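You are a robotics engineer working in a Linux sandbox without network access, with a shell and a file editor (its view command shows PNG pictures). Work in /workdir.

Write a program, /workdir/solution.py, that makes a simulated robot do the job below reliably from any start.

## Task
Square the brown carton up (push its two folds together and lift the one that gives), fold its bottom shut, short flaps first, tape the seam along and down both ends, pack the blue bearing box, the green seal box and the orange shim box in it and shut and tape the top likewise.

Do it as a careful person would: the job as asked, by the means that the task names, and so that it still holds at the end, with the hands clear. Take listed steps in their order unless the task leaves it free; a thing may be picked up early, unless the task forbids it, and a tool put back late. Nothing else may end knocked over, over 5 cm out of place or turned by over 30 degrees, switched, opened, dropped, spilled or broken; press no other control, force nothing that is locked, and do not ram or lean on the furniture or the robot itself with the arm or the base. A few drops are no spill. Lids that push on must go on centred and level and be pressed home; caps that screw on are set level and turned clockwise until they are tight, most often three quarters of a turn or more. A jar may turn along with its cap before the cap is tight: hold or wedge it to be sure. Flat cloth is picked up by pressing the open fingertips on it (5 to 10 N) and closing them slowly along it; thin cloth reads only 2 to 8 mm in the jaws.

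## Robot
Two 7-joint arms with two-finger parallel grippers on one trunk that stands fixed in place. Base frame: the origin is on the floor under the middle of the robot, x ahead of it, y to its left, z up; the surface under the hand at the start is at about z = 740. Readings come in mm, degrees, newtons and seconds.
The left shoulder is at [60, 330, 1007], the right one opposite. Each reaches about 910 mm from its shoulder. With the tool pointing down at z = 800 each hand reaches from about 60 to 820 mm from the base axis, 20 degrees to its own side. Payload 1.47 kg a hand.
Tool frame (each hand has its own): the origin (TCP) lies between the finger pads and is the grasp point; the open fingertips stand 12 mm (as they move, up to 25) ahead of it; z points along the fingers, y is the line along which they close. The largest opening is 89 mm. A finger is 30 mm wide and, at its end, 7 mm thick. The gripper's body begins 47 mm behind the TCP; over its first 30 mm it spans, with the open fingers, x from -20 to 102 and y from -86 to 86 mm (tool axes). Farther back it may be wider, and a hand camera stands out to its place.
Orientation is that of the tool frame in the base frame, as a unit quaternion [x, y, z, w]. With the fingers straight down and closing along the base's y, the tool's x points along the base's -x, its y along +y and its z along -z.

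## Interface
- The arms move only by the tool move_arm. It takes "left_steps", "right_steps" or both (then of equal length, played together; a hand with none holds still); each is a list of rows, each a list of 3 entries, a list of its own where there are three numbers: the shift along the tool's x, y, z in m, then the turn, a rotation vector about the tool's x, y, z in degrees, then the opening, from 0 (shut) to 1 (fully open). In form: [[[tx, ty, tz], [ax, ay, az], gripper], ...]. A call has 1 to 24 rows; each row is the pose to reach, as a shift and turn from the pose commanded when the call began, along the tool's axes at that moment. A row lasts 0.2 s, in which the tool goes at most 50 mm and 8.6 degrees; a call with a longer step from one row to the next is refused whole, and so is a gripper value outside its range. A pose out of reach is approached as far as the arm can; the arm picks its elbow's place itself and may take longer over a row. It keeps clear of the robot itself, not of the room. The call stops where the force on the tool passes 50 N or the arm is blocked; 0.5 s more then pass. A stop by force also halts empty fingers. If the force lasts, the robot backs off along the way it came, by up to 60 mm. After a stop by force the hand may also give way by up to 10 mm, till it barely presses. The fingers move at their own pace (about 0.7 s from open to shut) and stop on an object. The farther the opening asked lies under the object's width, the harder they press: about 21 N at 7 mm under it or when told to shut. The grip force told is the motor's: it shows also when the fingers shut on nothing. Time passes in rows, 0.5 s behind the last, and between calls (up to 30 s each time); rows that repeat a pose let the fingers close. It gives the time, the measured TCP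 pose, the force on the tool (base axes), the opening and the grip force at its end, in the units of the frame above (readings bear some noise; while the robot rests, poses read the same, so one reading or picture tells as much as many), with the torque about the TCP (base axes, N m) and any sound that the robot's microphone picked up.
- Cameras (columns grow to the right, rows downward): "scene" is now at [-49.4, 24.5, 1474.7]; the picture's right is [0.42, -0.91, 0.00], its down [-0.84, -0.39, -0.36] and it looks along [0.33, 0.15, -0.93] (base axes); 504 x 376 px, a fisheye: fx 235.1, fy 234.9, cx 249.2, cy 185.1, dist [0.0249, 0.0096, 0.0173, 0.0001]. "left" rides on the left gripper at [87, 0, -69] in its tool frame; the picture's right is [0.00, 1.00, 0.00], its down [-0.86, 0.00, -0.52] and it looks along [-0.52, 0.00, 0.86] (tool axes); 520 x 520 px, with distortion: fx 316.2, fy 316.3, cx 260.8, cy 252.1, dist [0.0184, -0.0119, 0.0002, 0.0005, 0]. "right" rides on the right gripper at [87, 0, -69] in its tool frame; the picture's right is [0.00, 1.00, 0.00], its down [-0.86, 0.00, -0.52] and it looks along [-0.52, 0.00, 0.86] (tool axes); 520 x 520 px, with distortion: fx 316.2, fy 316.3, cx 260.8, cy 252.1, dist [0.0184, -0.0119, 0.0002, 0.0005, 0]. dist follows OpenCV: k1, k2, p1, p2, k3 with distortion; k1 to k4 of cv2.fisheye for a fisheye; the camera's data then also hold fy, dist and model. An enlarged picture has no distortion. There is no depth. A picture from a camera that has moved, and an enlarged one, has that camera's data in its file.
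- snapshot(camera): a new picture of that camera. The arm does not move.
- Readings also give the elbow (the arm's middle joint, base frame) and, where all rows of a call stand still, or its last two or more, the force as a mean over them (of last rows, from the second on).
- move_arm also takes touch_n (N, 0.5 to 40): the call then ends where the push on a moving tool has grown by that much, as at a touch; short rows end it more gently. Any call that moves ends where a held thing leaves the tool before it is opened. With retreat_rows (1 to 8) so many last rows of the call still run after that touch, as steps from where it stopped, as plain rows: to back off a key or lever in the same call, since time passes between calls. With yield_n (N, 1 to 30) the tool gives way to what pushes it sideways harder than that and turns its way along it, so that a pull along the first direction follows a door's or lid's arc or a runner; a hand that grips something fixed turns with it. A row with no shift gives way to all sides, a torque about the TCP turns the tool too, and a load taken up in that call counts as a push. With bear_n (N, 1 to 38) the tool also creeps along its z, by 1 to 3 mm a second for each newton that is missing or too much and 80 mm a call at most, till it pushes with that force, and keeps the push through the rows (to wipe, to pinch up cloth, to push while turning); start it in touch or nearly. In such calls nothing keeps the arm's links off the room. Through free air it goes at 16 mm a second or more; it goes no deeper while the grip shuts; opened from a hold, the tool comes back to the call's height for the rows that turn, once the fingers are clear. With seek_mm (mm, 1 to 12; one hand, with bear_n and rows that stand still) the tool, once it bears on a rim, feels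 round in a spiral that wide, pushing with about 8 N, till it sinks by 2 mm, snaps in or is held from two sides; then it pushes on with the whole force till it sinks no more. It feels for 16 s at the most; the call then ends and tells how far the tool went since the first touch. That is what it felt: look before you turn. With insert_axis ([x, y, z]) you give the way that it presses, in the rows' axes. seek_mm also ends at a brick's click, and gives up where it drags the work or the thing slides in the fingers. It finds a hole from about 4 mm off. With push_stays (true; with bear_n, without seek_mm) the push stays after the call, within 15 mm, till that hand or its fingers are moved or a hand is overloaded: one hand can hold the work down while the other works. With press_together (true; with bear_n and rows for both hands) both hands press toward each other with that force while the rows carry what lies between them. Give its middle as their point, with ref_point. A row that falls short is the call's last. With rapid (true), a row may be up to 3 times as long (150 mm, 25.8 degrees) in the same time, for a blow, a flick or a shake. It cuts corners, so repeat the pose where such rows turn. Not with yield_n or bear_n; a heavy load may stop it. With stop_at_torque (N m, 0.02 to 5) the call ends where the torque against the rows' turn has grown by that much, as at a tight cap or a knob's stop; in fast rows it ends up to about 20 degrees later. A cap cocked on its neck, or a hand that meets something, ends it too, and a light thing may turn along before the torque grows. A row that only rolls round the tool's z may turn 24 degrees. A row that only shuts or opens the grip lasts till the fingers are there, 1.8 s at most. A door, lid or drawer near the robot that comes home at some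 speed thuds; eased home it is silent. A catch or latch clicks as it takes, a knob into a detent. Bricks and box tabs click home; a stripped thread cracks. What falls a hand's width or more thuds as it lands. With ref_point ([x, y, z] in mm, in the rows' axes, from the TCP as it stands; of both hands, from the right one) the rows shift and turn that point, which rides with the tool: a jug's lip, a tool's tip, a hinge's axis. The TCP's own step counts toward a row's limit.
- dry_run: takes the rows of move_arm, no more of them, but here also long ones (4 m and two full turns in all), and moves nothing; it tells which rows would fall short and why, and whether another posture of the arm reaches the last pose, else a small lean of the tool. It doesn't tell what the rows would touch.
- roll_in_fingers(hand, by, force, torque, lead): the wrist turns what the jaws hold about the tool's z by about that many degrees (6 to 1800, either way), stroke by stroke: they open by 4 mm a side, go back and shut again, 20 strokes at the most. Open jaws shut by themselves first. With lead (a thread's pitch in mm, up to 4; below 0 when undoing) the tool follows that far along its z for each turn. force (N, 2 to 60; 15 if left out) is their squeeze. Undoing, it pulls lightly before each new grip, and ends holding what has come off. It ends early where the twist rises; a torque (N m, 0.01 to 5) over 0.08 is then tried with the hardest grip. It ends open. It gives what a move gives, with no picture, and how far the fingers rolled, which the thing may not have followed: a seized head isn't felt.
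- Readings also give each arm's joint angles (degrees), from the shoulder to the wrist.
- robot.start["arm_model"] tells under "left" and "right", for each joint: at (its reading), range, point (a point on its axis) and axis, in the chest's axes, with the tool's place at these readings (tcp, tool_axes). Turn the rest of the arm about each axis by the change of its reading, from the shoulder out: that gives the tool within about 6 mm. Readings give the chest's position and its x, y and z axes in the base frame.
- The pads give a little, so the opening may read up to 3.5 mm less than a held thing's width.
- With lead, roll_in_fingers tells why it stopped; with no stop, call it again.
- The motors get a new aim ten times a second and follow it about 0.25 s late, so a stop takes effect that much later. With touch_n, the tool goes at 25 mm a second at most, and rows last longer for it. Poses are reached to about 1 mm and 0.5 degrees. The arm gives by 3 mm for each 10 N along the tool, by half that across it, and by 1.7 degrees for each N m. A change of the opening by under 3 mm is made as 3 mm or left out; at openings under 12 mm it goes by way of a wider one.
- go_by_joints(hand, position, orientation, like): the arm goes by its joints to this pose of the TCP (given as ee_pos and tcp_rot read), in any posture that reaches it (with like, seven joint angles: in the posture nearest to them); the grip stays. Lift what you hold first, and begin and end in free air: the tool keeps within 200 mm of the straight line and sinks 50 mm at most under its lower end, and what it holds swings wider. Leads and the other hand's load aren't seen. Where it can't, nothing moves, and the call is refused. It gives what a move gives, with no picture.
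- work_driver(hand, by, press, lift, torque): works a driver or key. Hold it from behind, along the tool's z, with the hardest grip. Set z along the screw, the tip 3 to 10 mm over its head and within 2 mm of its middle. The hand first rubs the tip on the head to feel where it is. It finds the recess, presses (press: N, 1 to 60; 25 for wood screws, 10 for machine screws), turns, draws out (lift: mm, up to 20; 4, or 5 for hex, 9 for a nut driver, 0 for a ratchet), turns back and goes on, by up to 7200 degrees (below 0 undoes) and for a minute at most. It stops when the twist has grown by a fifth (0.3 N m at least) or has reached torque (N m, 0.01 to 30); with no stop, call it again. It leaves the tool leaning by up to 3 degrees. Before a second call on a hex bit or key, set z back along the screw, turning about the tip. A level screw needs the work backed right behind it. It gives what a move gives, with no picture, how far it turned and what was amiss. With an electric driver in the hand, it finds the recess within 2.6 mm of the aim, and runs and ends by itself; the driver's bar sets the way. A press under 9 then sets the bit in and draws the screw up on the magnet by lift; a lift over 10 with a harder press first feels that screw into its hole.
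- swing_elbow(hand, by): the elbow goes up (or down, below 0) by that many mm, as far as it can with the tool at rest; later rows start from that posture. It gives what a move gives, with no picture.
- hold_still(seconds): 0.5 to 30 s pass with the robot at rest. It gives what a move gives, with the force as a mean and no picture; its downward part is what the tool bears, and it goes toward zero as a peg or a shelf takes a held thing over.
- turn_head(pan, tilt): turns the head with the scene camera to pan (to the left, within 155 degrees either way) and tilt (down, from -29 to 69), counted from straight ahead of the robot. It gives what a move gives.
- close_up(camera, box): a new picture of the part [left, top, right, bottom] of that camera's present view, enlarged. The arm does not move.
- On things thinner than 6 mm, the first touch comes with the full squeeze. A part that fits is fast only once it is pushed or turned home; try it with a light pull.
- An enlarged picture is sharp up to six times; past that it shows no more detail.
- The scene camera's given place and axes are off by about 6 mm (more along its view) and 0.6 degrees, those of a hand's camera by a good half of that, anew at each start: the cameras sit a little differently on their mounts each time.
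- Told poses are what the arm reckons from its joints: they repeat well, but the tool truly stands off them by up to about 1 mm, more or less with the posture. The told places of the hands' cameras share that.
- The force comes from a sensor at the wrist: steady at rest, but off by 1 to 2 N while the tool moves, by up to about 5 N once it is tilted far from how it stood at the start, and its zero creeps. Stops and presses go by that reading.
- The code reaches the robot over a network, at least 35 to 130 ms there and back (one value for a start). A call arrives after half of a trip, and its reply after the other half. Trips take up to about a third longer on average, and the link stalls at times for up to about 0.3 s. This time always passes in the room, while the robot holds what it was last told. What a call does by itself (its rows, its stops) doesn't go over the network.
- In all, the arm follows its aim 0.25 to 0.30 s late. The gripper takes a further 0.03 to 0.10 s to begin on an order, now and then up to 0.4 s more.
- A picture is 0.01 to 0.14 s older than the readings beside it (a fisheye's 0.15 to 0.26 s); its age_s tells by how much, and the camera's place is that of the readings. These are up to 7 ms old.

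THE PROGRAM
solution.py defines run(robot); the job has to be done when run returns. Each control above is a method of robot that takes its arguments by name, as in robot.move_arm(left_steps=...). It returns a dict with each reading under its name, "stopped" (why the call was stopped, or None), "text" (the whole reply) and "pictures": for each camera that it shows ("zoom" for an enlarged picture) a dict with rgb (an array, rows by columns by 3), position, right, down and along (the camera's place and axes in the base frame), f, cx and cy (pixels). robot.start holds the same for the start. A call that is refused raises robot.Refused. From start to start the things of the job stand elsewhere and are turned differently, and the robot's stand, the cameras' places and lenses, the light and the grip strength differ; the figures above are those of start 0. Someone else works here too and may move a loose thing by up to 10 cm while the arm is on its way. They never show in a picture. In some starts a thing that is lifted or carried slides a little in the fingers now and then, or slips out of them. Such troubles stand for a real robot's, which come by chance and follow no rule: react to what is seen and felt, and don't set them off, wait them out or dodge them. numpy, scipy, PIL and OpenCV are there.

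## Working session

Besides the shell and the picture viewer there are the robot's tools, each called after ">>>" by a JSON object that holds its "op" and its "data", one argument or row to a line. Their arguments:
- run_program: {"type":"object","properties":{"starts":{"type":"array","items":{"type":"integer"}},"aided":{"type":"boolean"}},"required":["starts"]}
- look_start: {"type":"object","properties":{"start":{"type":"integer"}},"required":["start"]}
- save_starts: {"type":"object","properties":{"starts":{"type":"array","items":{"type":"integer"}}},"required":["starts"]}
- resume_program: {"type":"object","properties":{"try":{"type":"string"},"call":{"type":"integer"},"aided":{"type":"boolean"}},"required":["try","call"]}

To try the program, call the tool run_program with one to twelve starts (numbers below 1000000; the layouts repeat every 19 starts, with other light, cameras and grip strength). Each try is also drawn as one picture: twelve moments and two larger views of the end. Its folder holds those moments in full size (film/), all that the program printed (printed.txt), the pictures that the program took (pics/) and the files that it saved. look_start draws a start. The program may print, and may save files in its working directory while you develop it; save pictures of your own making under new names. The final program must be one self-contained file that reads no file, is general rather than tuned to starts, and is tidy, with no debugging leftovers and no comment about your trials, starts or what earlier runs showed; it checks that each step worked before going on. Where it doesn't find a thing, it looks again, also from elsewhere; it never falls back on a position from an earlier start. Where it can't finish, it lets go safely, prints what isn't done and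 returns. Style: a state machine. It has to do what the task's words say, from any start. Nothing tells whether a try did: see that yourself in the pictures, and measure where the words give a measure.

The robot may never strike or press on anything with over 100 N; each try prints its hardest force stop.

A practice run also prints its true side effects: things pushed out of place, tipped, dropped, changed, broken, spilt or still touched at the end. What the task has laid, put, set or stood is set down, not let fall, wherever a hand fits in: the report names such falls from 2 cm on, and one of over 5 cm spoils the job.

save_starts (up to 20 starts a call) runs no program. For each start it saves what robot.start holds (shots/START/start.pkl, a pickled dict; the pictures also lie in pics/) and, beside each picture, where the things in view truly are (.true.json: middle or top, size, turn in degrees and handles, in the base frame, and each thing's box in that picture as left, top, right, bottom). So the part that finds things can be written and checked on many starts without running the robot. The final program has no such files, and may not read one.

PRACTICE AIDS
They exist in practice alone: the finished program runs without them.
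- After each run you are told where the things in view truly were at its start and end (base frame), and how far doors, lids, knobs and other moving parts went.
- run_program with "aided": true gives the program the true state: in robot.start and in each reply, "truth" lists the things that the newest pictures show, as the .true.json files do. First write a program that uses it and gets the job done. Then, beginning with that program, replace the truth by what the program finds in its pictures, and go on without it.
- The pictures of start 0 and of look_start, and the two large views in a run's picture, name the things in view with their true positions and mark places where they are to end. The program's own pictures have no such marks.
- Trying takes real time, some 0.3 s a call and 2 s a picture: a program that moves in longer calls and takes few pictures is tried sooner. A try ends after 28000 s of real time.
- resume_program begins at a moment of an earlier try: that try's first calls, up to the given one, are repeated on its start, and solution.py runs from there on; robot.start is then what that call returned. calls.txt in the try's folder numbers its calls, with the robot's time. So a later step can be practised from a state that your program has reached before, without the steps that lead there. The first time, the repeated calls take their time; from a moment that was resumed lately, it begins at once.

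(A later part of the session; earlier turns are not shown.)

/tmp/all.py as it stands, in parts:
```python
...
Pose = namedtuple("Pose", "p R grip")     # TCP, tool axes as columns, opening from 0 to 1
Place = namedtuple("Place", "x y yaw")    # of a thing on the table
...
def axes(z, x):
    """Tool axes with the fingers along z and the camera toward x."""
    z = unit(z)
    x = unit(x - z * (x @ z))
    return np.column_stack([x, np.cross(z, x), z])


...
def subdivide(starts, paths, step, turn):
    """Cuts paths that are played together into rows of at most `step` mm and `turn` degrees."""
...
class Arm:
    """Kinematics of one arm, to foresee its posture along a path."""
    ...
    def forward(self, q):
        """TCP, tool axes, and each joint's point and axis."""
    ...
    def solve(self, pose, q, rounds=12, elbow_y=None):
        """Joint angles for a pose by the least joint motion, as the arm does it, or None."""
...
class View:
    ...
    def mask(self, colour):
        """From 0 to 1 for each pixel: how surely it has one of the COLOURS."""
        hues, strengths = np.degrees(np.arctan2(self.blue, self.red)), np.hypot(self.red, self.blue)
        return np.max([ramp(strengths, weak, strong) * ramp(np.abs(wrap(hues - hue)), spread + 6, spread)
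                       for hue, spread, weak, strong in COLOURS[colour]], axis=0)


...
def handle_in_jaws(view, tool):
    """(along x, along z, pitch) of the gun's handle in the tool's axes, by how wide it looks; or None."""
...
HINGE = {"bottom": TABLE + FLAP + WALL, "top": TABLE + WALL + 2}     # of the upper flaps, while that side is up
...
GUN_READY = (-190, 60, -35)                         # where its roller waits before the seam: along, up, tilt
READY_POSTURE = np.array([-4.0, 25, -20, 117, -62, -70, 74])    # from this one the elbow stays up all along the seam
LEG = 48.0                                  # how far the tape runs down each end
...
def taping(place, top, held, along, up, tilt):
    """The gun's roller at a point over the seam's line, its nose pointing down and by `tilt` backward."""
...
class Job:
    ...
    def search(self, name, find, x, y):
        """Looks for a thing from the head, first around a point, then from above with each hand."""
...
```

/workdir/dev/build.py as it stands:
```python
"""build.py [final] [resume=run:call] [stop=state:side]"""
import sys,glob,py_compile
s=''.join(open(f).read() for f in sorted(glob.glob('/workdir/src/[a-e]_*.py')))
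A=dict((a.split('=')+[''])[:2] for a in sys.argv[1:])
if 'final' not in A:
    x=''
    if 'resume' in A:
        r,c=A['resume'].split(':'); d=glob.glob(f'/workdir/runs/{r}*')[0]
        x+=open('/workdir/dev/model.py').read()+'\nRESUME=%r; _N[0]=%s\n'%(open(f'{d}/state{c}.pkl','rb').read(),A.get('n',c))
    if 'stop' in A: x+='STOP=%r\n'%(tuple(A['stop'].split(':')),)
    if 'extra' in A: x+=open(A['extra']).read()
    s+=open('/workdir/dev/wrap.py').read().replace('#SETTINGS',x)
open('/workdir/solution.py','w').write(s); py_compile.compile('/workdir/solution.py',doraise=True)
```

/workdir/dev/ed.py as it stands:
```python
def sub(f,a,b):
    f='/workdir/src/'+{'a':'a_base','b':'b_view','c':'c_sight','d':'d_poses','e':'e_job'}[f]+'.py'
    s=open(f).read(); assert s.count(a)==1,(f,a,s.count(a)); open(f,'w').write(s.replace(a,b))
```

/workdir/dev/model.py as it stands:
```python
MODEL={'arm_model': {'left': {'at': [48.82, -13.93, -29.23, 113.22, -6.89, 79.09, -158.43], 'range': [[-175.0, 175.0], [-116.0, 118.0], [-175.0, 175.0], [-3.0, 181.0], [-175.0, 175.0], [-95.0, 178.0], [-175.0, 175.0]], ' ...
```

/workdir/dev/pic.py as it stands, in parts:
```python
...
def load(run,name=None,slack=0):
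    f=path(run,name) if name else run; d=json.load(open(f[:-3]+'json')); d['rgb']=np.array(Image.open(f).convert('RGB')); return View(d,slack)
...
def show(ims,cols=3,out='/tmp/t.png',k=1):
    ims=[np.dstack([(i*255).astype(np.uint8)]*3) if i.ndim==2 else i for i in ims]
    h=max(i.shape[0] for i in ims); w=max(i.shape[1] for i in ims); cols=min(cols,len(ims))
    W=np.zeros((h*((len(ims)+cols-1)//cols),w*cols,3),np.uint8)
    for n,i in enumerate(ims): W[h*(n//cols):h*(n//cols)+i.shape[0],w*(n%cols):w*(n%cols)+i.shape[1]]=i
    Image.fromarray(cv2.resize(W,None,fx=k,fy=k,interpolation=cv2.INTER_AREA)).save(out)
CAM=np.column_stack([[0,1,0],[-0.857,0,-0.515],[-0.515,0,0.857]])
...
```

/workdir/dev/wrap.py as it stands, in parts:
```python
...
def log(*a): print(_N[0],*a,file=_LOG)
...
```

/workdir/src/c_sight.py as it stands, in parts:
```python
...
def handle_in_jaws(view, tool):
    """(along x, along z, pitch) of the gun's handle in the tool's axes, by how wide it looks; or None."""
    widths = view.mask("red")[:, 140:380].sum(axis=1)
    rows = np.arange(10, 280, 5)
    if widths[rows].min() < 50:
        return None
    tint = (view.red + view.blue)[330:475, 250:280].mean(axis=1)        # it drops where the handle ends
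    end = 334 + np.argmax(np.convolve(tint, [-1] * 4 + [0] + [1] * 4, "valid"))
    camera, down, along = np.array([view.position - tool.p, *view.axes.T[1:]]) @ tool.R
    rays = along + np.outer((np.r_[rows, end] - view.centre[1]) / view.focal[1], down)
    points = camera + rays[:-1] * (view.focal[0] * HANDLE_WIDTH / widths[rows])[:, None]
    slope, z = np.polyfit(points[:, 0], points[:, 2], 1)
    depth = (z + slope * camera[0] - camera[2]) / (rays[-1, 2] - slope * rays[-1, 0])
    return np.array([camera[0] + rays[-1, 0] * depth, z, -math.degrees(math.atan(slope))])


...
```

View /tmp/t.png

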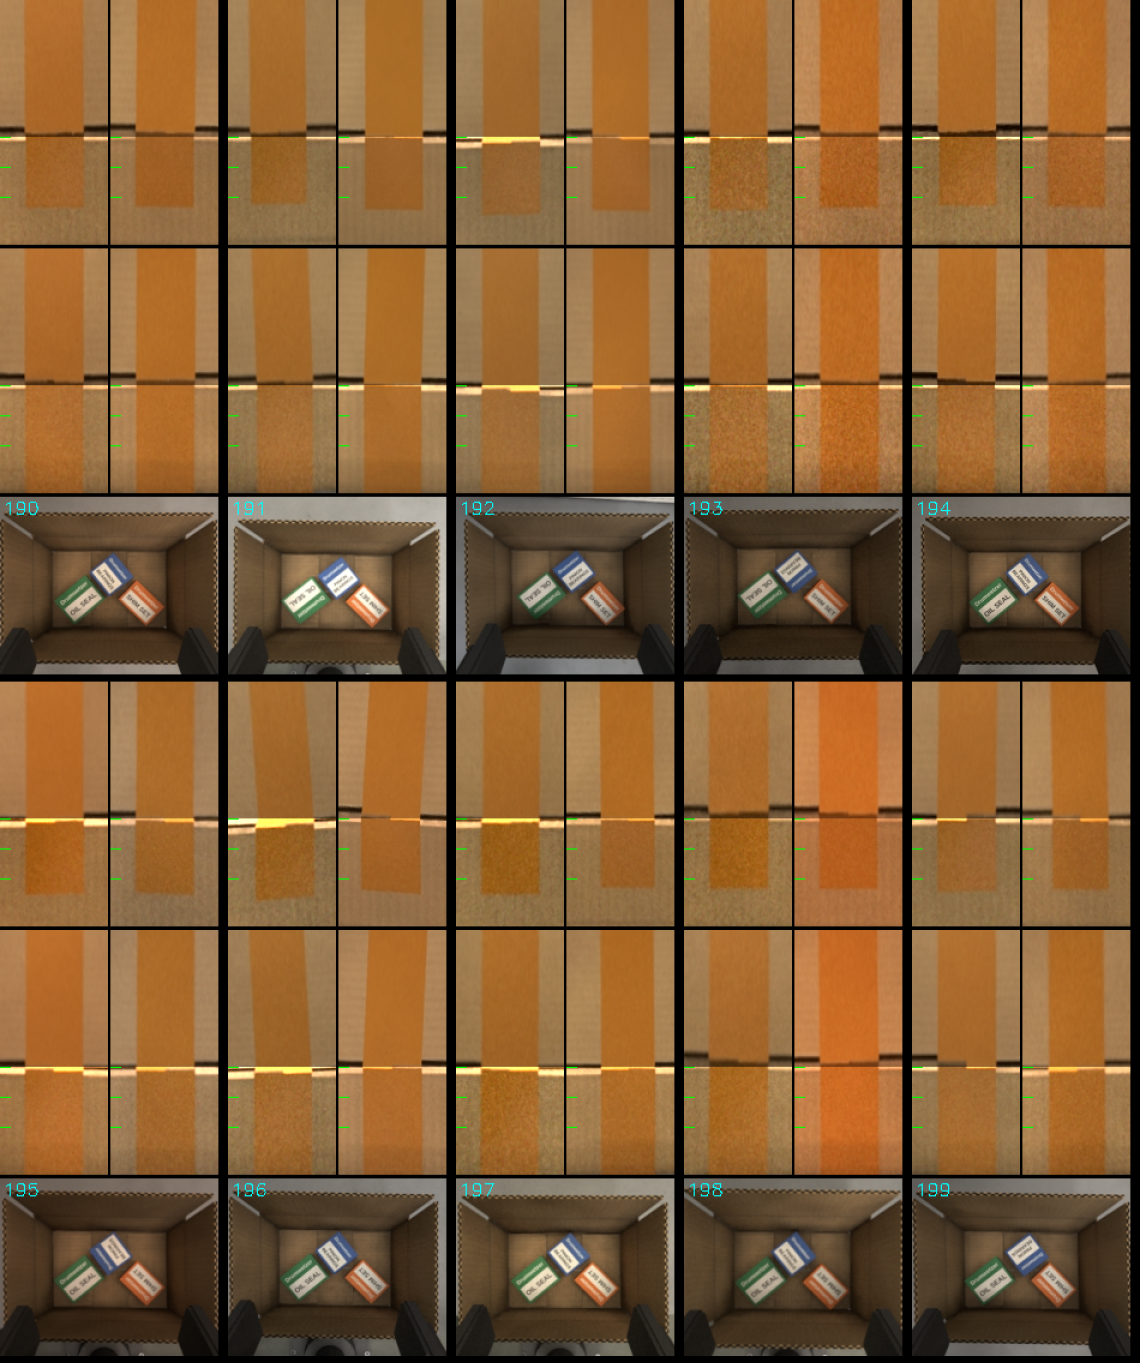

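```bash
cd /workdir && grep -B22 "TROUBLE the tape does not" runs/059_start68/log.txt | cut -c1-150; for s in 193 198 199; do echo == $s; awk '{printf "%s:%s:%s ", $1,$2,substr($4,1,2)}' runs/063_start$s/calls.txt | tr ' ' '\n' | grep -nE ":(sw|cl)" | tr '\n' ' '; echo; done
```

```text
113 STATE hold_flaps bottom 231.8
114     mo l(455,27,1026) F(-1,0,1) w67 q(3,-13,29,127,25,45,138)   
115     mo l(455,28,972) F(0,0,3) w67 q(4,-10,30,133,27,35,136)   
116     mo l(456,29,940) F(-2,2,10) w49 q(4,-6,31,136,28,29,134)   
116 STATE lift_gun bottom 240.8
117     mo r(561,-565,977) F(0,0,0) w89 q(-16,16,-14,96,12,69,87)   
118   find red tape (592,-479,60) (0, 0, -42) (592,-481,769,60,0)
119     mo r(587,-523,818) F(0,0,0) w44 q(-13,28,-11,106,17,47,86)   
120     mo r(587,-524,773) F(0,0,0) w44 q(-13,33,-10,107,19,41,84)   
121     mo r(587,-524,773) F(0,0,0) w22 q(-13,32,-10,107,19,41,84)   
122   jaws [-24.7  -7.3   6.3]
123     mo r(585,-527,773) F(0,0,0) w22 q(-14,32,-10,107,19,41,84)   
124     sw r(585,-527,773) F(0,-1,0) w22 q(-14,32,-10,107,19,41,84)    right hand out of reach, approached as far as the arm can: row 1
125     mo r(589,-508,863) F(-1,-2,-5) w25 q(-45,38,32,143,12,-66,69)   
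126     mo r(646,-307,1105) F(-2,-2,-3) w22 q(-47,21,29,119,-71,-56,70)   
127     go r(646,-306,1106) F(-2,-2,-3) w22 q(-5,20,-18,117,-66,-67,78)   
128   jaws [ 35.3 -29.7   1.7]
128 STATE tape bottom 260.6
129     mo r(624,-231,938) F(2,-6,-3) w23 q(3,41,-9,131,-34,-84,48)   
130     mo r(617,-217,938) F(2,-8,-3) w26 q(5,40,-8,133,-32,-85,46)   
131     mo r(616,-216,960) F(2,-7,-4) w27 q(5,35,-8,135,-33,-82,48)   
132     mo r(616,-215,981) F(1,-7,-4) w27 q(5,31,-8,136,-34,-80,49)   
132 TROUBLE the tape does not take hold
== 193
5:5:8.9:cl 7:7:10.2:cl 8:8:10.7:cl 10:10:11.6:cl 12:12:12.7:cl 14:14:13.7:cl 117:117:230.6:sw 227:227:443.5:cl 348:348:715.0:sw 376:376:763.7:cl 393:393:795.5:sw 425:425:855.2:cl 443:443:887.9:sw 
== 198
5:5:8.9:cl 6:6:9.4:cl 7:7:9.9:cl 8:8:10.0:cl 9:9:10.1:cl 10:10:10.2:cl 123:123:252.9:sw 187:187:375.3:cl 216:216:425.4:sw 416:416:858.6:sw 
== 199
5:5:9.2:cl 6:6:9.6:cl 7:7:10.1:cl 8:8:10.2:cl 9:9:10.4:cl 10:10:10.6:cl 126:126:249.6:sw 134:134:266.8:cl 147:147:308.4:cl 173:173:353.3:sw 225:225:462.1:cl 253:253:511.1:sw 453:453:947.6:sw 
```

```bash
cd /workdir && python3 - <<'E'
import glob,re,numpy as np
rows=[]
for f in sorted(glob.glob('runs/05[0-9]*/log.txt')+glob.glob('runs/049*/log.txt')):
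    L=open(f).read().split('\n'); J=[]
    for i,l in enumerate(L):
        if 'STATE lift_gun' in l: J=[]
        if ' jaws ' in l: J.append(None if 'None' in l else np.array([float(x) for x in re.findall(r'-?\d+\.\d*',l)]))
        if 'STATE tape' in l and len(J)==2:
            nxt=next((x for x in L[i+1:] if 'TROUBLE' in x or 'STATE' in x),'')
            chk=''
            if 'lay_gun' in nxt:
                S=[x for x in L[i+1:] if 'STATE' in x][:3]; chk=S[-1].split()[2] if len(S)==3 else ''
            d=None if J[0] is None or J[1] is None else J[1]-J[0]
            rows.append((f.split('/')[1],l.split()[3],d,nxt.split(' ',1)[-1][:45],chk))
print(len(rows))
for r in rows:
    if r[2] is None or np.abs(r[2]).max()>3.5 or 'TROUBLE' in r[3] or r[4] in('hold_flaps',): print(r[0],r[1],None if r[2] is None else r[2].round(0),r[3],r[4])
E
```

```text
78
050_start13 bottom [6. 0. 5.] TROUBLE the roller does not reach the carton 
050_start14 bottom [0. 1. 0.] TROUBLE the roller does not reach the carton 
050_start15 bottom [-4.  1.  1.] TROUBLE the roller does not reach the carton 
050_start15 bottom [21. -2.  8.] TROUBLE the roller does not reach the carton 
050_start17 top [-5.  2.  1.] STATE lay_gun_down top 933.3 return_gun
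050_start18 bottom [1. 1. 0.] TROUBLE the roller does not reach the carton 
050_start18 bottom [0. 0. 0.] TROUBLE the roller does not reach the carton 
050_start18 bottom [0. 0. 0.] TROUBLE the roller does not reach the carton 
050_start18 bottom [2. 0. 0.] TROUBLE the roller does not reach the carton 
050_start4 top [-5.  2.  1.] STATE lay_gun_down top 764.4 return_gun
050_start7 bottom [1. 1. 2.] TROUBLE the roller does not reach the carton 
050_start8 bottom [ 3. -1.  0.] TROUBLE the roller does not reach the carton 
050_start9 bottom [-0.  6.  1.] STATE lay_gun_down bottom 330.4 turn_upright
052_start13 bottom [-7.  0.  6.] STATE lay_gun_down bottom 371.6 turn_upright
052_start15 bottom [-4.  1.  1.] STATE lay_gun_down bottom 336.6 turn_upright
052_start15 top [-4.  2.  1.] STATE lay_gun_down top 755.5 return_gun
052_start2 bottom [-5.  1.  1.] STATE lay_gun_down bottom 381.9 turn_upright
052_start2 top [-5.  0.  2.] STATE lay_gun_down top 818.4 return_gun
052_start7 bottom [-4. -2.  3.] STATE lay_gun_down bottom 328.3 turn_upright
053_start38 top [-5.  1.  2.] STATE lay_gun_down top 795.9 return_gun
053_start39 top [-4.  0.  3.] STATE lay_gun_down top 719.8 return_gun
053_start41 top [-4.  1.  1.] STATE lay_gun_down top 720.3 return_gun
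053_start42 bottom [-3.  0.  1.] TROUBLE the roller does not reach the carton 
053_start47 bottom [-4.  1.  1.] STATE lay_gun_down bottom 343.3 turn_upright
053_start47 top [-4.  1.  1.] STATE lay_gun_down top 767.8 return_gun
053_start51 bottom [-4.  2.  1.] STATE lay_gun_down bottom 369.0 turn_upright
053_start51 top [-4.  1.  1.] STATE lay_gun_down top 741.1 return_gun
059_start57 bottom [-4.  1.  1.] STATE lay_gun_down bottom 379.6 turn_upright
059_start59 bottom [-7.  2.  2.] STATE lay_gun_down bottom 380.5 turn_upright
059_start59 top [-5.  2.  1.] STATE lay_gun_down top 909.1 return_gun
059_start62 top [-4.  1.  1.] STATE lay_gun_down top 854.5 return_gun
059_start68 bottom [ 60. -22.  -5.] TROUBLE the tape does not take hold 
059_start68 top [-4.  0.  3.] STATE lay_gun_down top 956.6 return_gun
059_start70 bottom [-5.  1.  3.] STATE lay_gun_down bottom 387.9 turn_upright
059_start72 top [-6.  2.  1.] STATE lay_gun_down top 893.8 return_gun
```

```bash
cd /workdir && cat > /tmp/j.py <<'E'
import sys
exec(open('/workdir/dev/pic.py').read())
for d in sorted(glob.glob(f'/workdir/runs/{sys.argv[1]}_*')):
    out=[]
    for f in sorted(glob.glob(d+'/pics/*_right.png')):
        v=load(f); R=v.axes@CAM.T; tool=Pose(v.position-R@[87,0,-69],R,0)
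        r=handle_in_jaws(v,tool)
        if r is not None: out.append((f.split('/')[-1][:3],r.round(0).astype(int).tolist()))
    print(d[-8:],out)
E
python3 /tmp/j.py 063; sed -n '124,190p' runs/063_start198/calls.txt | awk '{printf "%s:%s:%s ", $1,$2,substr($4,1,2)}'; echo; sed -n '349,427p' runs/063_start193/calls.txt | awk '{printf "%s:%s:%s ", $1,$2,substr($4,1,2)}'; echo; sed -n '174,227p' runs/063_start199/calls.txt | awk '{printf "%s:%s:%s ", $1,$2,substr($4,1,2)}'
```

```text
start190 [('165', [-26, -13, 7]), ('172', [-28, -12, 7]), ('376', [-25, -13, 7]), ('382', [-28, -12, 7])]
start191 [('137', [-23, -9, 7]), ('144', [-26, -8, 8]), ('352', [-24, -8, 7]), ('360', [-28, -7, 8])]
start192 [('163', [-17, -11, 6]), ('172', [-25, -9, 7]), ('380', [-18, -12, 5]), ('388', [-24, -10, 7])]
start193 [('140', [-14, -18, 3]), ('147', [-15, -17, 4]), ('391', [-15, -18, 4]), ('399', [-28, -11, 7]), ('439', [-19, -16, 4]), ('447', [-12, -19, 4]), ('492', [-11, -19, 3]), ('498', [-16, -17, 4])]
start194 [('135', [-25, -12, 6]), ('142', [-26, -11, 7]), ('347', [-25, -11, 7]), ('355', [-29, -10, 7])]
start195 [('167', [-23, -10, 7]), ('174', [-26, -9, 8]), ('378', [-23, -10, 7]), ('386', [-25, -9, 8])]
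start196 [('149', [-24, -12, 7]), ('156', [-25, -12, 8]), ('361', [-23, -12, 7]), ('369', [-24, -11, 7])]
start197 [('151', [-27, 0, 7]), ('158', [-27, 0, 7]), ('360', [-28, 0, 7]), ('368', [-30, 1, 7])]
start198 [('148', [-16, -16, 4]), ('155', [-25, -13, 6]), ('251', [-25, -13, 6]), ('260', [-30, -11, 7]), ('465', [-16, -16, 4]), ('473', [-26, -12, 6])]
start199 [('152', [-26, -5, 7]), ('205', [-27, -5, 7]), ('214', [-32, -5, 9]), ('293', [-27, -5, 7]), ('301', [-34, -4, 10]), ('506', [-26, -5, 7]), ('514', [-34, -3, 10])]
124:256.9:mo 125:260.1:mo 126:261.8:go 127:261.9:sn 128:264.4:mo 129:266.2:mo 130:267.4:mo 131:268.6:mo 132:269.8:mo 133:270.9:mo 134:272.9:mo 135:274.5:mo 136:277.9:mo 137:282.1:mo 138:283.3:mo 139:284.4:mo 140:285.6:mo 141:286.8:mo 142:288.0:mo 143:289.2:mo 144:290.4:mo 145:293.1:mo 146:294.3:mo 147:295.5:mo 148:299.3:mo 149:302.5:mo 150:303.9:mo 151:306.8:mo 152:308.0:mo 153:310.4:mo 154:312.7:mo 155:315.5:mo 156:317.9:mo 157:321.5:mo 158:323.3:mo 159:325.5:mo 160:327.0:mo 161:328.6:mo 162:329.8:mo 163:331.6:mo 164:333.4:mo 165:335.2:mo 166:336.4:mo 167:337.5:mo 168:338.7:mo 169:339.9:mo 170:341.1:mo 171:342.3:mo 172:343.5:mo 173:345.6:mo 174:346.8:mo 175:347.8:mo 176:349.2:mo 177:352.9:mo 178:355.6:go 179:357.6:go 180:361.0:mo 181:364.2:mo 182:366.5:mo 183:368.3:mo 184:369.9:mo 185:372.8:go 186:375.2:mo 187:375.3:cl 188:378.2:mo 189:378.3:sn 190:382.0:go 
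349:718.3:mo 350:721.5:mo 351:722.9:go 352:724.2:go 353:724.3:sn 354:726.1:mo 355:727.9:mo 356:729.1:mo 357:730.2:mo 358:731.4:mo 359:732.6:mo 360:734.6:mo 361:736.1:mo 362:738.1:mo 363:739.3:mo 364:741.5:mo 365:742.5:mo 366:746.0:mo 367:749.4:mo 368:751.8:mo 369:753.8:mo 370:755.4:mo 371:756.9:mo 372:757.7:mo 373:759.2:go 374:762.2:go 375:763.7:mo 376:763.7:cl 377:766.7:mo 378:766.7:sn 379:770.4:go 380:773.8:go 381:773.9:sn 382:774.0:sn 383:776.2:mo 384:779.6:mo 385:783.0:mo 386:786.1:mo 387:786.2:sn 388:789.6:mo 389:792.0:mo 390:793.8:mo 391:793.8:sn 392:794.6:mo 393:795.5:sw 394:798.8:mo 395:802.0:mo 396:803.4:go 397:804.7:go 398:804.8:sn 399:806.7:mo 400:808.5:mo 401:810.5:mo 402:812.0:mo 403:815.2:mo 404:819.2:mo 405:822.0:mo 406:823.1:mo 407:824.3:mo 408:825.5:mo 409:826.7:mo 410:827.9:mo 411:829.0:mo 412:830.2:mo 413:832.0:mo 414:834.6:mo 415:836.2:mo 416:839.6:mo 417:842.7:mo 418:844.3:mo 419:846.1:mo 420:847.7:mo 421:849.2:mo 422:850.0:mo 423:853.0:go 424:855.1:mo 425:855.2:cl 426:858.1:mo 427:858.2:sn 
174:356.7:mo 175:359.9:mo 176:361.4:go 177:362.8:go 178:362.9:sn 179:364.8:mo 180:366.9:mo 181:368.1:mo 182:369.3:mo 183:370.5:mo 184:371.7:mo 185:373.7:mo 186:375.4:mo 187:378.9:mo 188:383.1:mo 189:384.3:mo 190:385.5:mo 191:386.7:mo 192:389.6:mo 193:390.8:mo 194:394.6:mo 195:397.8:mo 196:399.7:mo 197:400.7:mo 198:401.5:mo 199:404.3:mo 200:405.5:mo 201:407.9:mo 202:410.4:mo 203:413.2:mo 204:415.6:mo 205:419.2:mo 206:421.2:mo 207:423.5:mo 208:425.1:mo 209:427.5:mo 210:428.9:mo 211:430.4:mo 212:432.4:mo 213:433.4:mo 214:435.0:mo 215:436.6:mo 216:440.2:mo 217:444.9:go 218:448.4:mo 219:451.6:mo 220:453.2:mo 221:455.0:mo 222:456.6:mo 223:459.6:go 224:462.0:mo 225:462.1:cl 226:464.9:mo 227:465.0:sn 
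```

```bash
cd /workdir && python3 -c "
exec(open('dev/pic.py').read())
vs=[load('063_start193/',n) for n in ('391','399','447')]+[load('063_start198/','148'),load('063_start199/','214')]
show([v.rgb[:,130:390] for v in vs]+[v.mask('red')[:,130:390] for v in vs],5)
"
```

```text
(no output)
```

View /tmp/t.png

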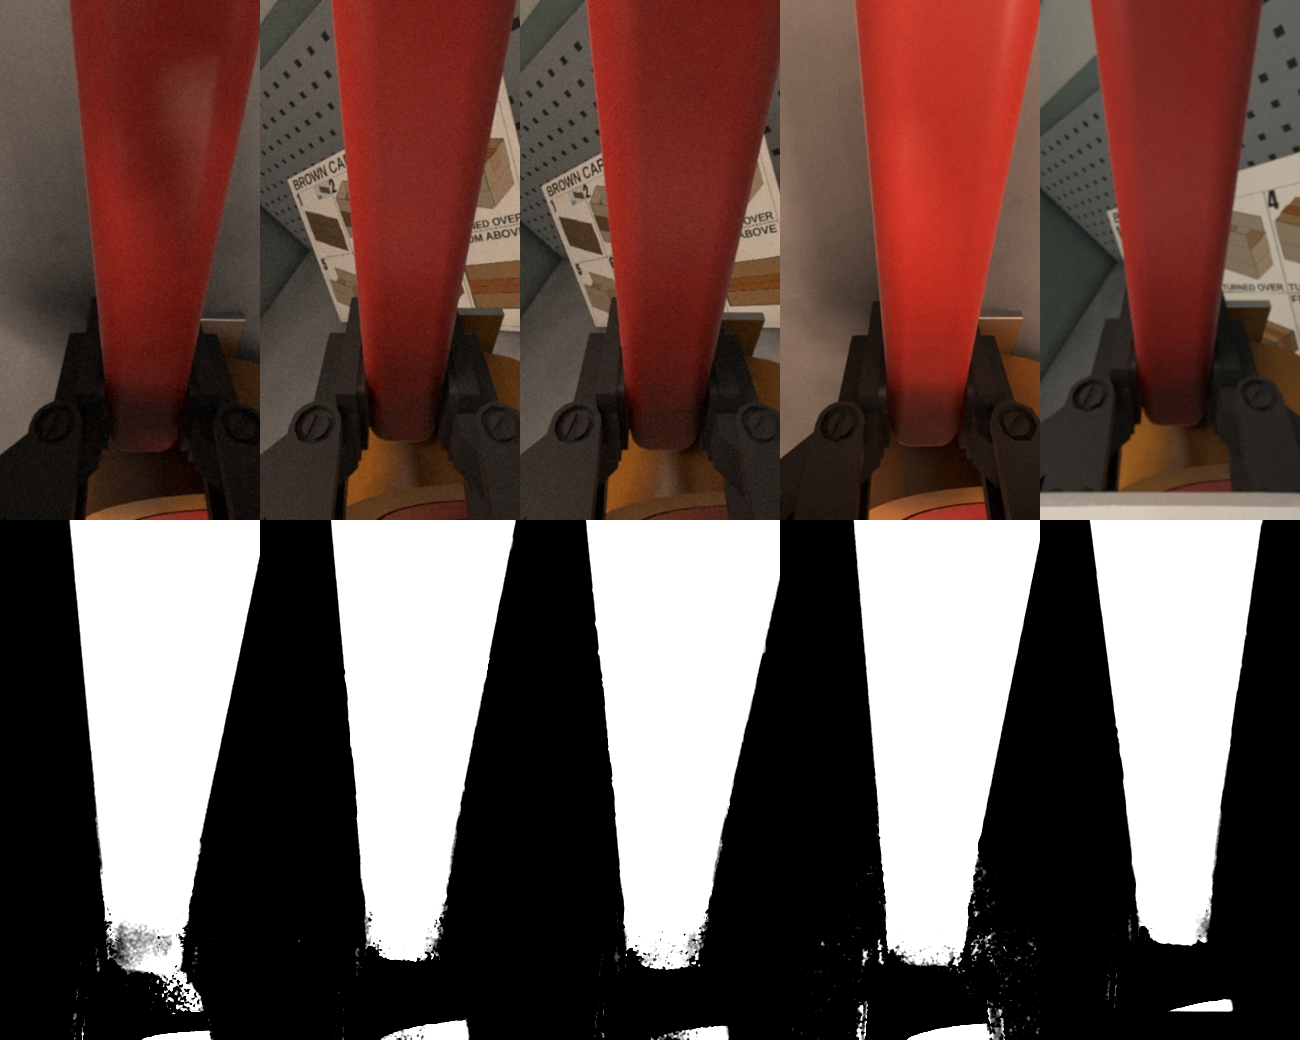

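```bash
cd /workdir && cat > /tmp/e65.py <<'E'
exec(open('dev/ed.py').read())
sub('c','''    widths = view.mask("red")[:, 140:380].sum(axis=1)
    rows = np.arange(10, 280, 5)
    if widths[rows].min() < 50:
        return None
    tint = (view.red + view.blue)[330:475, 250:280].mean(axis=1)        # it drops where the handle ends
''','''    mask, rows = view.mask("red")[:, 90:430], np.arange(10, 280, 5)
    widths = mask.sum(axis=1)
    if widths[rows].min() < 50:
        return None
    middle = 90 + round(np.average(np.arange(mask.shape[1]), weights=mask[rows[-1]]))
    tint = (view.red + view.blue)[330:475, middle - 15:middle + 15].mean(axis=1)    # it drops where the handle ends
''')
E
python3 /tmp/e65.py; python3 /tmp/j.py 063; python3 /tmp/j.py 059; cat > solution.py <<'E'
def run(robot):
    print(robot.start["text"][:1500])
E
```

```text
start190 [('165', [-26, -13, 7]), ('172', [-28, -12, 7]), ('376', [-25, -13, 7]), ('382', [-28, -12, 7])]
start191 [('137', [-23, -9, 7]), ('144', [-26, -8, 8]), ('352', [-24, -8, 7]), ('360', [-28, -7, 8])]
start192 [('163', [-23, -10, 7]), ('172', [-26, -8, 8]), ('380', [-25, -10, 7]), ('388', [-27, -9, 8])]
start193 [('140', [-28, -14, 7]), ('147', [-29, -13, 8]), ('391', [-29, -14, 7]), ('399', [-31, -10, 8]), ('439', [-30, -13, 7]), ('447', [-33, -13, 9]), ('492', [-28, -14, 7]), ('498', [-30, -13, 8])]
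start194 [('135', [-25, -12, 6]), ('142', [-26, -11, 7]), ('347', [-25, -11, 7]), ('355', [-28, -10, 7])]
start195 [('167', [-24, -10, 7]), ('174', [-26, -9, 8]), ('378', [-23, -10, 7]), ('386', [-25, -9, 8])]
start196 [('149', [-24, -12, 7]), ('156', [-24, -12, 8]), ('361', [-23, -12, 7]), ('369', [-24, -11, 7])]
start197 [('151', [-27, 0, 7]), ('158', [-26, 0, 7]), ('360', [-28, 0, 7]), ('368', [-29, 1, 7])]
start198 [('148', [-25, -13, 6]), ('155', [-28, -12, 7]), ('251', [-25, -13, 6]), ('260', [-30, -11, 7]), ('465', [-25, -13, 6]), ('473', [-29, -12, 7])]
start199 [('152', [-26, -5, 7]), ('205', [-27, -5, 7]), ('214', [-32, -5, 9]), ('293', [-27, -5, 7]), ('301', [-34, -4, 10]), ('506', [-26, -5, 7]), ('514', [-34, -3, 10])]
_start57 [('166', [-26, -8, 7]), ('172', [-27, -7, 7]), ('417', [-27, -8, 7]), ('425', [-29, -7, 8])]
_start59 [('164', [-21, -8, 7]), ('170', [-26, -6, 8]), ('410', [-21, -7, 7]), ('419', [-25, -6, 8])]
_start61 [('135', [-25, -12, 7]), ('142', [-26, -12, 7])]
_start62 [('179', [-26, -9, 7]), ('185', [-26, -8, 7]), ('430', [-27, -8, 7]), ('438', [-30, -7, 8])]
_start64 [('150', [-28, -3, 7]), ('157', [-27, -3, 7]), ('400', [-27, -4, 7]), ('408', [-26, -4, 7])]
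_start66 [('148', [-29, -4, 7]), ('155', [-32, -3, 8]), ('396', [-29, -3, 7]), ('405', [-32, -2, 8])]
_start68 [('149', [-22, -10, 7]), ('156', [-32, -13, 18]), ('207', [-24, -10, 6]), ('215', [-26, -10, 9]), ('481', [-24, -10, 6]), ('487', [-28, -10, 9])]
_start70 [('180', [-27, -10, 7]), ('186', [-31, -9, 10])]
_start72 [('152', [-32, -13, 7]), ('159', [-34, -13, 7]), ('425', [-33, -14, 7]), ('433', [-36, -13, 7])]
_start73 [('142', [-26, -8, 7]), ('149', [-27, -8, 7]), ('388', [-26, -9, 7]), ('394', [-28, -8, 8])]
```

>>> {"op": "resume_program", "data": {
  "try": "063_start199",
  "call": 213,
  "aided": true
}}

```text
start 199: the program ran to its end; ended at 436 s after 0 calls; force stops 0; side effects: sp carton back bottom is still touched; sp gun is still touched; picture: runs/064_start199/film.png
truly, at the start (base frame, mm): brown carton middle [456.0, -63.0, 742.0], turned -10.0 degrees; blue bearing box middle [387.0, 248.0, 758.0], turned -105.0 degrees; brown carton inside top [449.0, -104.0, 818.0], turned -10.0 degrees; green seal box middle [553.0, 281.0, 750.0], turned 39.0 degrees; orange shim box middle [668.0, 219.0, 752.0], turned 30.0 degrees; brown carton left bottom flap middle [407.0, -138.0, 748.0], turned to 0.0 degrees (shut 90.0, open 0.0); brown carton front bottom flap middle [441.0, -148.0, 742.0], turned to 0.0 degrees (shut 90.0, open 0.0); brown carton left wall middle [421.0, -57.0, 748.0], turned to 2.0 degrees (shut 90.0, open 0.0); brown carton back bottom flap middle [589.0, -173.0, 751.0], turned to 0.0 degrees (shut 90.0, open 0.0); brown carton back wall middle [604.0, -88.0, 751.0], turned to 178.0 degrees (shut 90.0, open 0.0); brown carton left top flap middle [435.0, 24.0, 748.0], turned to 0.0 degrees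 (shut 90.0, open 0.0); brown carton front top flap middle [470.0, 22.0, 742.0], turned to 0.0 degrees (shut 90.0, open 0.0); brown carton back top flap middle [618.0, -3.0, 751.0], turned to 0.0 degrees (shut 90.0, open 0.0); carton leaflet middle [865.0, -95.0, 873.0], turned -90.0 degrees
truly, at the end (base frame, mm): brown carton middle [417.0, -53.0, 864.0], turned -59.0 degrees; blue bearing box middle [387.0, 248.0, 758.0], turned -105.0 degrees; brown carton inside top [483.0, -13.0, 906.0], turned -59.0 degrees; green seal box middle [553.0, 281.0, 750.0], turned 39.0 degrees; orange shim box middle [668.0, 219.0, 752.0], turned 30.0 degrees; red tape gun middle [372.0, 170.0, 1018.0], turned -63.0 degrees; brown carton back bottom flap middle [519.0, 3.0, 912.0], turned to 90.3 degrees (shut 90.0, open 0.0); brown carton back wall middle [551.0, 23.0, 864.0], turned to 92.3 degrees (shut 90.0, open 0.0); brown carton left wall middle [426.0, 80.0, 864.0], turned to 87.7 degrees (shut 90.0, open 0.0); brown carton front bottom flap middle [450.0, -33.0, 912.0], turned to 90.3 degrees (shut 90.0, open 0.0); brown carton back top flap middle [551.0, 22.0, 778.0], turned to 1.5 degrees (shut 90.0, open 0.0); brown carton left top flap middle [426.0, 80.0, 781.0], turned to 0.3 degrees (shut 90.0, open 0.0); brown carton front top flap middle [417.0, -53.0, 778.0], turned to -0.2 degrees (shut 90.0, open 0.0); carton leaflet middle [865.0, -95.0, 873.0], turned -90.0 degrees
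truly, parts that move: brown carton left bottom flap turns from 90 (shut) to 0 (open) degrees: 0 at the start, 0 to 148.7 on the way, 90.3 at the end; brown carton front bottom flap turns from 90 (shut) to 0 (open) degrees: 0 at the start, 0 to 90.3 on the way, 90.3 at the end; brown carton left wall turns from 90 (shut) to 0 (open) degrees: 2 at the start, 2 to 134.7 on the way, 87.7 at the end; brown carton back bottom flap turns from 90 (shut) to 0 (open) degrees: 0 at the start, 0 to 90.4 on the way, 90.3 at the end; brown carton back wall turns from 90 (shut) to 0 (open) degrees: 178 at the start, 45.3 to 178 on the way, 92.3 at the end; brown carton left top flap turns from 90 (shut) to 0 (open) degrees: 0 at the start, 0 to 0.4 on the way, 0.3 at the end; brown carton front top flap turns from 90 (shut) to 0 (open) degrees: 0 at the start, -0.2 to 0.8 on the way, -0.2 at the end; brown carton back top flap turns from 90 (shut) to 0 (open) degrees: 0 at the start, 0 to 1.5 on the way, 1.5 at the end
clock: 435.7
left_ee_pos: [506.6, 77.3, 940.5]
left_tcp_rot: [0.883, 0.413, -0.201, 0.094]
left_wrist_force: [-1.9, 0.8, 12.3]
left_moment: [0.35, 0.26, -0.01]
left_width: 45.2
left_gripper_force: 2.6
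left_joint angles: [9.9, 16.1, 10.6, 102.7, 22.3, 71.9, 61.5]
left_elbow: [187.1, 297.9, 1274.1]
right_ee_pos: [346.8, 209.6, 1027.2]
right_tcp_rot: [0.564, 0.473, 0.645, 0.204]
right_wrist_force: [-0.7, 2.7, -4.4]
right_moment: [0.52, 0.21, 0.03]
right_width: 22.0
right_gripper_force: 21.2
right_joint angles: [119.9, 45.2, -42.8, 108.0, 85.6, -48.5, -85.7]
right_elbow: [-26.0, -107.8, 1185.9]
right joints allow a turn about the tool's z of: [260.0, -80.0]
chest position: [-0.1, 0.0, 1007.0]
chest axes: [[1.0, 0.0, 0.0002], [0.0, 1.0, -0.0001], [-0.0002, 0.0001, 1.0]]
head pan, tilt: [0.0, 49.9]
```

```bash
cd /workdir && python3 dev/build.py final; python3 - <<'E'
import glob,re,numpy as np
exec(open('/workdir/dev/model.py').read()); print(MODEL['arm_model']['right']['range'])
for f in sorted(glob.glob('runs/059*/log.txt')+glob.glob('runs/053*/log.txt')):
    L=open(f).read().split('\n'); on=False; out=[]
    for l in L:
        if 'STATE' in l:
            if on and Q: Q=np.array(Q); i=Q[:,0].argmax(); out.append((side,Q[0].tolist()[:3],Q[i].tolist()))
            on='STATE tape' in l; Q=[]; side=l.split()[3][0]
        elif on:
            m=re.search(r' r\(\S+ F\S+ w\d+ q(\(\S+\))',l)
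            if m: Q.append(eval(m[1]))
    print(f.split('/')[1][4:],*out)
E
```

```text
[[-175.0, 175.0], [-116.0, 118.0], [-175.0, 175.0], [-3.0, 181.0], [-175.0, 175.0], [-95.0, 178.0], [-175.0, 175.0]]
start38 ('b', [-6, 32, -11], [59, 42, 27, 113, 54, -85, -90]) ('t', [-4, 44, -12], [75, 43, 10, 110, 62, -78, -85])
start39 ('b', [-4, 32, -14], [63, 38, 26, 108, 60, -81, -97]) ('t', [-3, 44, -14], [76, 46, 9, 108, 63, -78, -86])
start41 ('b', [-3, 32, -14], [60, 35, 28, 111, 59, -80, -98]) ('t', [-3, 44, -13], [76, 42, 8, 112, 60, -77, -84])
start42 ('b', [-5, 32, -11], [58, 39, 32, 110, 57, -83, -98])
start43 ('b', [-6, 32, -11], [59, 39, 30, 109, 58, -83, -98]) ('t', [-3, 45, -13], [76, 42, 8, 112, 61, -77, -84])
start47 ('b', [-4, 31, -13], [60, 39, 29, 108, 59, -82, -98]) ('t', [-3, 44, -14], [77, 45, 7, 111, 61, -77, -82])
start48 ('b', [-4, 32, -13], [60, 40, 29, 108, 58, -82, -99])
start49 ('b', [-5, 32, -12], [58, 40, 31, 109, 57, -83, -98]) ('t', [-4, 44, -12], [73, 43, 11, 111, 60, -78, -85])
start50
start51 ('b', [-4, 32, -13], [59, 39, 31, 109, 58, -83, -98]) ('t', [-2, 44, -14], [78, 45, 6, 110, 61, -77, -82])
start54 ('b', [-6, 32, -11], [59, 38, 29, 112, 57, -82, -96]) ('t', [-4, 44, -13], [76, 45, 9, 109, 61, -78, -84])
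start55
start57 ('b', [-4, 31, -14], [59, 39, 32, 109, 58, -84, -98]) ('t', [-4, 44, -12], [75, 46, 11, 110, 61, -79, -84])
start59 ('b', [-4, 30, -14], [94, 35, -11, 111, 71, -66, -88]) ('t', [-4, 44, -12], [75, 43, 10, 111, 62, -78, -85])
start61 ('b', [-3, 31, -13], [60, 38, 28, 110, 58, -82, -96])
start62 ('b', [-3, 32, -13], [60, 42, 27, 114, 54, -85, -90]) ('t', [1, 44, -17], [79, 43, 6, 111, 63, -76, -84])
start64 ('b', [-3, 31, -13], [59, 42, 28, 114, 55, -85, -90]) ('t', [-4, 45, -12], [75, 45, 10, 111, 59, -80, -82])
start66 ('b', [-4, 31, -13], [60, 40, 29, 109, 58, -83, -98]) ('t', [1, 45, -18], [80, 42, 4, 112, 63, -76, -82])
start68 ('b', [3, 41, -9], [5, 40, -8, 133, -32, -85, 46]) ('b', [-4, 31, -14], [85, 32, -1, 111, 70, -69, -92]) ('t', [-4, 42, -13], [73, 44, 13, 108, 63, -79, -88])
start70 ('b', [-4, 31, -14], [110, 40, -30, 109, 81, -56, -88])
start72 ('b', [-3, 29, -14], [64, 40, 25, 116, 58, -85, -88]) ('t', [-5, 41, -12], [75, 46, 13, 109, 62, -82, -85])
start73 ('b', [-4, 31, -13], [59, 38, 31, 111, 58, -83, -97]) ('t', [-4, 44, -12], [75, 42, 10, 111, 61, -78, -85])
```

```bash
cd /workdir && for s in 70 73; do awk '/STATE tape bottom/{on=1} /STATE lay_gun_down bottom/{on=0} on' runs/059_start$s/log.txt | grep " r(" | tail -19 | cut -c1-90; echo; done
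```

```text
171     mo r(499,-56,1113) F(0,0,5) w22 q(15,-12,20,154,8,-43,-10)   
172     mo r(474,-13,1113) F(0,-1,5) w22 q(15,-10,34,151,28,-45,-27)   rip
173     mo r(448,32,1110) F(0,-1,4) w22 q(18,-3,44,144,47,-50,-46)   rip
174     mo r(414,89,1098) F(0,-1,3) w22 q(31,12,45,132,59,-65,-72)   rip
175     mo r(389,133,1081) F(0,-1,2) w22 q(41,24,43,122,61,-76,-87)   rip
176     mo r(370,168,1054) F(0,0,1) w22 q(50,34,38,114,60,-83,-100)   rip
179     mo r(364,176,1049) F(0,0,3) w22 q(52,36,37,112,59,-84,-102)   
180     mo r(360,185,1045) F(0,0,4) w22 q(54,38,36,110,59,-85,-104)   
181     mo r(357,188,1045) F(0,0,3) w22 q(55,38,36,108,60,-85,-104)   
182     mo r(353,194,1044) F(-2,3,1) w22 q(92,32,-9,110,73,-66,-93)   
183     mo r(353,195,1043) F(-2,1,-1) w22 q(92,33,-9,109,74,-66,-93)   
184     mo r(351,198,1042) F(0,0,-4) w22 q(92,34,-9,108,74,-66,-93)   
185     mo r(350,202,1026) F(0,0,-5) w22 q(110,40,-30,109,81,-56,-88)   
186     mo r(353,195,1026) F(-3,4,-4) w22 q(110,38,-30,112,78,-56,-85)   rip
187     mo r(353,193,1026) F(-3,4,-4) w22 q(110,38,-30,112,78,-56,-84)   
188     mo r(354,192,1026) F(-3,5,-4) w22 q(110,38,-30,113,78,-56,-84)   
189     mo r(355,191,1005) F(-3,5,-4) w22 q(109,40,-30,113,76,-57,-80)   rip
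190     mo r(355,190,987) F(-3,5,-4) w22 q(109,42,-29,114,75,-57,-77)   rip
191     mo r(383,143,1031) F(-3,4,-5) w22 q(106,26,-30,128,64,-56,-55)   snap

132     mo r(564,-170,1101) F(-1,-3,2) w22 q(9,-1,-8,147,-38,-54,29)   
133     mo r(525,-104,1110) F(0,-2,4) w22 q(16,-9,4,154,-13,-49,4)   rip, rip
134     mo r(498,-59,1112) F(-1,-2,3) w22 q(19,-10,15,155,6,-48,-10)   rip, rip
137     mo r(497,-57,1112) F(0,-3,4) w22 q(19,-10,16,155,7,-49,-10)   
138     mo r(472,-14,1111) F(0,-3,4) w22 q(22,-7,26,152,26,-50,-26)   rip
139     mo r(447,30,1109) F(0,-2,3) w22 q(26,-2,35,146,42,-54,-43)   rip
140     mo r(413,87,1097) F(-1,-2,3) w22 q(34,10,39,136,54,-65,-66)   rip, rip
141     mo r(388,130,1080) F(-1,-3,2) w22 q(46,20,35,126,58,-73,-81)   rip
142     mo r(368,164,1055) F(-1,-1,1) w22 q(54,30,32,118,58,-80,-94)   rip
145     mo r(364,172,1050) F(0,-3,2) w22 q(55,32,32,116,58,-81,-97)   rip
146     mo r(359,180,1046) F(-1,-2,3) w22 q(57,34,31,114,58,-82,-99)   
147     mo r(356,184,1046) F(0,-2,3) w22 q(58,34,31,113,58,-82,-99)   
148     mo r(352,190,1045) F(-2,0,0) w22 q(58,35,31,112,59,-82,-98)   
149     mo r(353,191,1044) F(-1,-2,-3) w22 q(58,36,31,111,59,-82,-99)   
150     mo r(350,196,1028) F(-2,1,-5) w22 q(59,38,31,111,58,-83,-97)   
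151     mo r(354,187,1028) F(-3,3,-4) w22 q(58,37,31,114,57,-82,-95)   rip
152     mo r(354,186,1006) F(-4,3,-4) w22 q(58,39,30,114,56,-84,-92)   rip
153     mo r(355,185,988) F(-4,3,-4) w22 q(57,42,30,114,54,-86,-91)   rip
154     mo r(382,140,1030) F(-3,1,-5) w22 q(46,29,36,126,53,-79,-69)   snap
```

```bash
cd /workdir && cat > /tmp/k.py <<'E'
exec(open('/workdir/dev/pic.py').read())
st=pickle.load(open(sorted(glob.glob('/workdir/shots/*/start.pkl'))[0],'rb'))
arm=Arm(st,'right')
pts=[GUN_READY,(-150,40,-30),(-150,-LEG,-40),(-119,-LEG,-40),(-119,-4,-40),(-118,10,-18),(-109,11,-8),(-64,11,4),(-27,11,9),(8,10,14),(40,10,20),(68,10,32),(86,10,43),(96,10,55),(100,10,57),(125,9,58),(129,3,58),(115,-9,58),(115,-LEG,58),(122,-LEG,36)]
def sim(side,q3,pitch,place):
    held=np.array([-3 if pitch>7 else 0,4,pitch]); P=[taping(place,HINGE[side]+2,held,*p) for p in pts]
    best=None
    q=arm.solve(P[0],READY_POSTURE.copy(),60); e=arm.forward(q)[2][3,1]
    qs=[arm.solve(P[0],q,60,e+d) for d in range(-150,151,5)]; q=min((x for x in qs if x is not None),key=lambda x:abs(x[2]-q3))
    Q=[]
    for pose in subdivide([P[0]],[P[1:]],6,3)[0]:
        q=arm.solve(pose,q); Q.append(q)
    Q=np.array(Q); n=len(Q)//2
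    return Q[0].round().astype(int)[:3].tolist(),round(Q[:n,5].min()),round(Q[n:,5].min()),Q[Q[:,0].argmax()].round().astype(int).tolist(),'q4max',round(Q[:,3].max())
for side in('bottom','top'):
  for q3 in (-5,-20,-35,-50):
    for pitch in (7,10): print(side,q3,pitch,*sim(side,q3,pitch,Place(488,-28,-60)))
for yaw in (-57,-63,-66): print(yaw,*sim('bottom',-20,7,Place(488,-28,yaw)))
for y in (-50,-10): print(y,*sim('bottom',-20,7,Place(488,y,-60)))
for x in (465,510): print(x,*sim('bottom',-20,7,Place(x,-28,-60)))
E
python3 /tmp/k.py
```

```text
bottom -5 7 [-17, 18, -5] -73 -90 [52, 41, 41, 108, 55, -87, -104] q4max 155
bottom -5 10 [-18, 18, -5] -70 -94 [48, 46, 49, 103, 54, -91, -110] q4max 154
bottom -20 7 [-3, 19, -20] -78 -85 [60, 37, 29, 109, 59, -82, -99] q4max 155
bottom -20 10 [-4, 19, -21] -76 -88 [55, 41, 38, 104, 59, -86, -106] q4max 154
bottom -35 7 [9, 21, -34] -83 -80 [70, 34, 17, 109, 63, -77, -96] q4max 155
bottom -35 10 [9, 22, -35] -81 -83 [64, 38, 27, 104, 64, -81, -102] q4max 154
bottom -50 7 [23, 27, -51] -89 -72 [85, 33, 0, 110, 68, -70, -92] q4max 155
bottom -50 10 [20, 26, -50] -86 -78 [74, 35, 14, 105, 68, -75, -99] q4max 154
top -5 7 [-15, 27, -5] -80 -86 [67, 45, 20, 109, 57, -83, -89] q4max 156
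top -5 10 [-16, 26, -6] -76 -85 [67, 46, 22, 105, 61, -83, -93] q4max 156
top -20 7 [-3, 28, -19] -85 -80 [77, 43, 8, 110, 61, -77, -85] q4max 156
top -20 10 [-4, 28, -20] -82 -80 [76, 44, 11, 106, 65, -78, -89] q4max 156
top -35 7 [10, 32, -34] -90 -72 [91, 43, -9, 111, 67, -69, -79] q4max 156
top -35 10 [9, 31, -35] -88 -71 [91, 43, -7, 107, 71, -69, -85] q4max 156Traceback (most recent call last):
  File "/tmp/k.py", line 17, in <module>
    for pitch in (7,10): print(side,q3,pitch,*sim(side,q3,pitch,Place(488,-28,-60)))
                                              ~~~^^^^^^^^^^^^^^^^^^^^^^^^^^^^^^^^^^
  File "/tmp/k.py", line 12, in sim
    q=arm.solve(pose,q); Q.append(q)
  File "/tmp/all.py", line 175, in solve
    p, R, points, spins = self.forward(q)
                          ~~~~~~~~~~~~^^^
  File "/tmp/all.py", line 164, in forward
    turns = Rotation.from_rotvec(self.axes * np.radians(q - self.zero)[:, None]).as_matrix()
                                                        ~~^~~~~~~~~~~
TypeError: unsupported operand type(s) for -: 'NoneType' and 'float'
```

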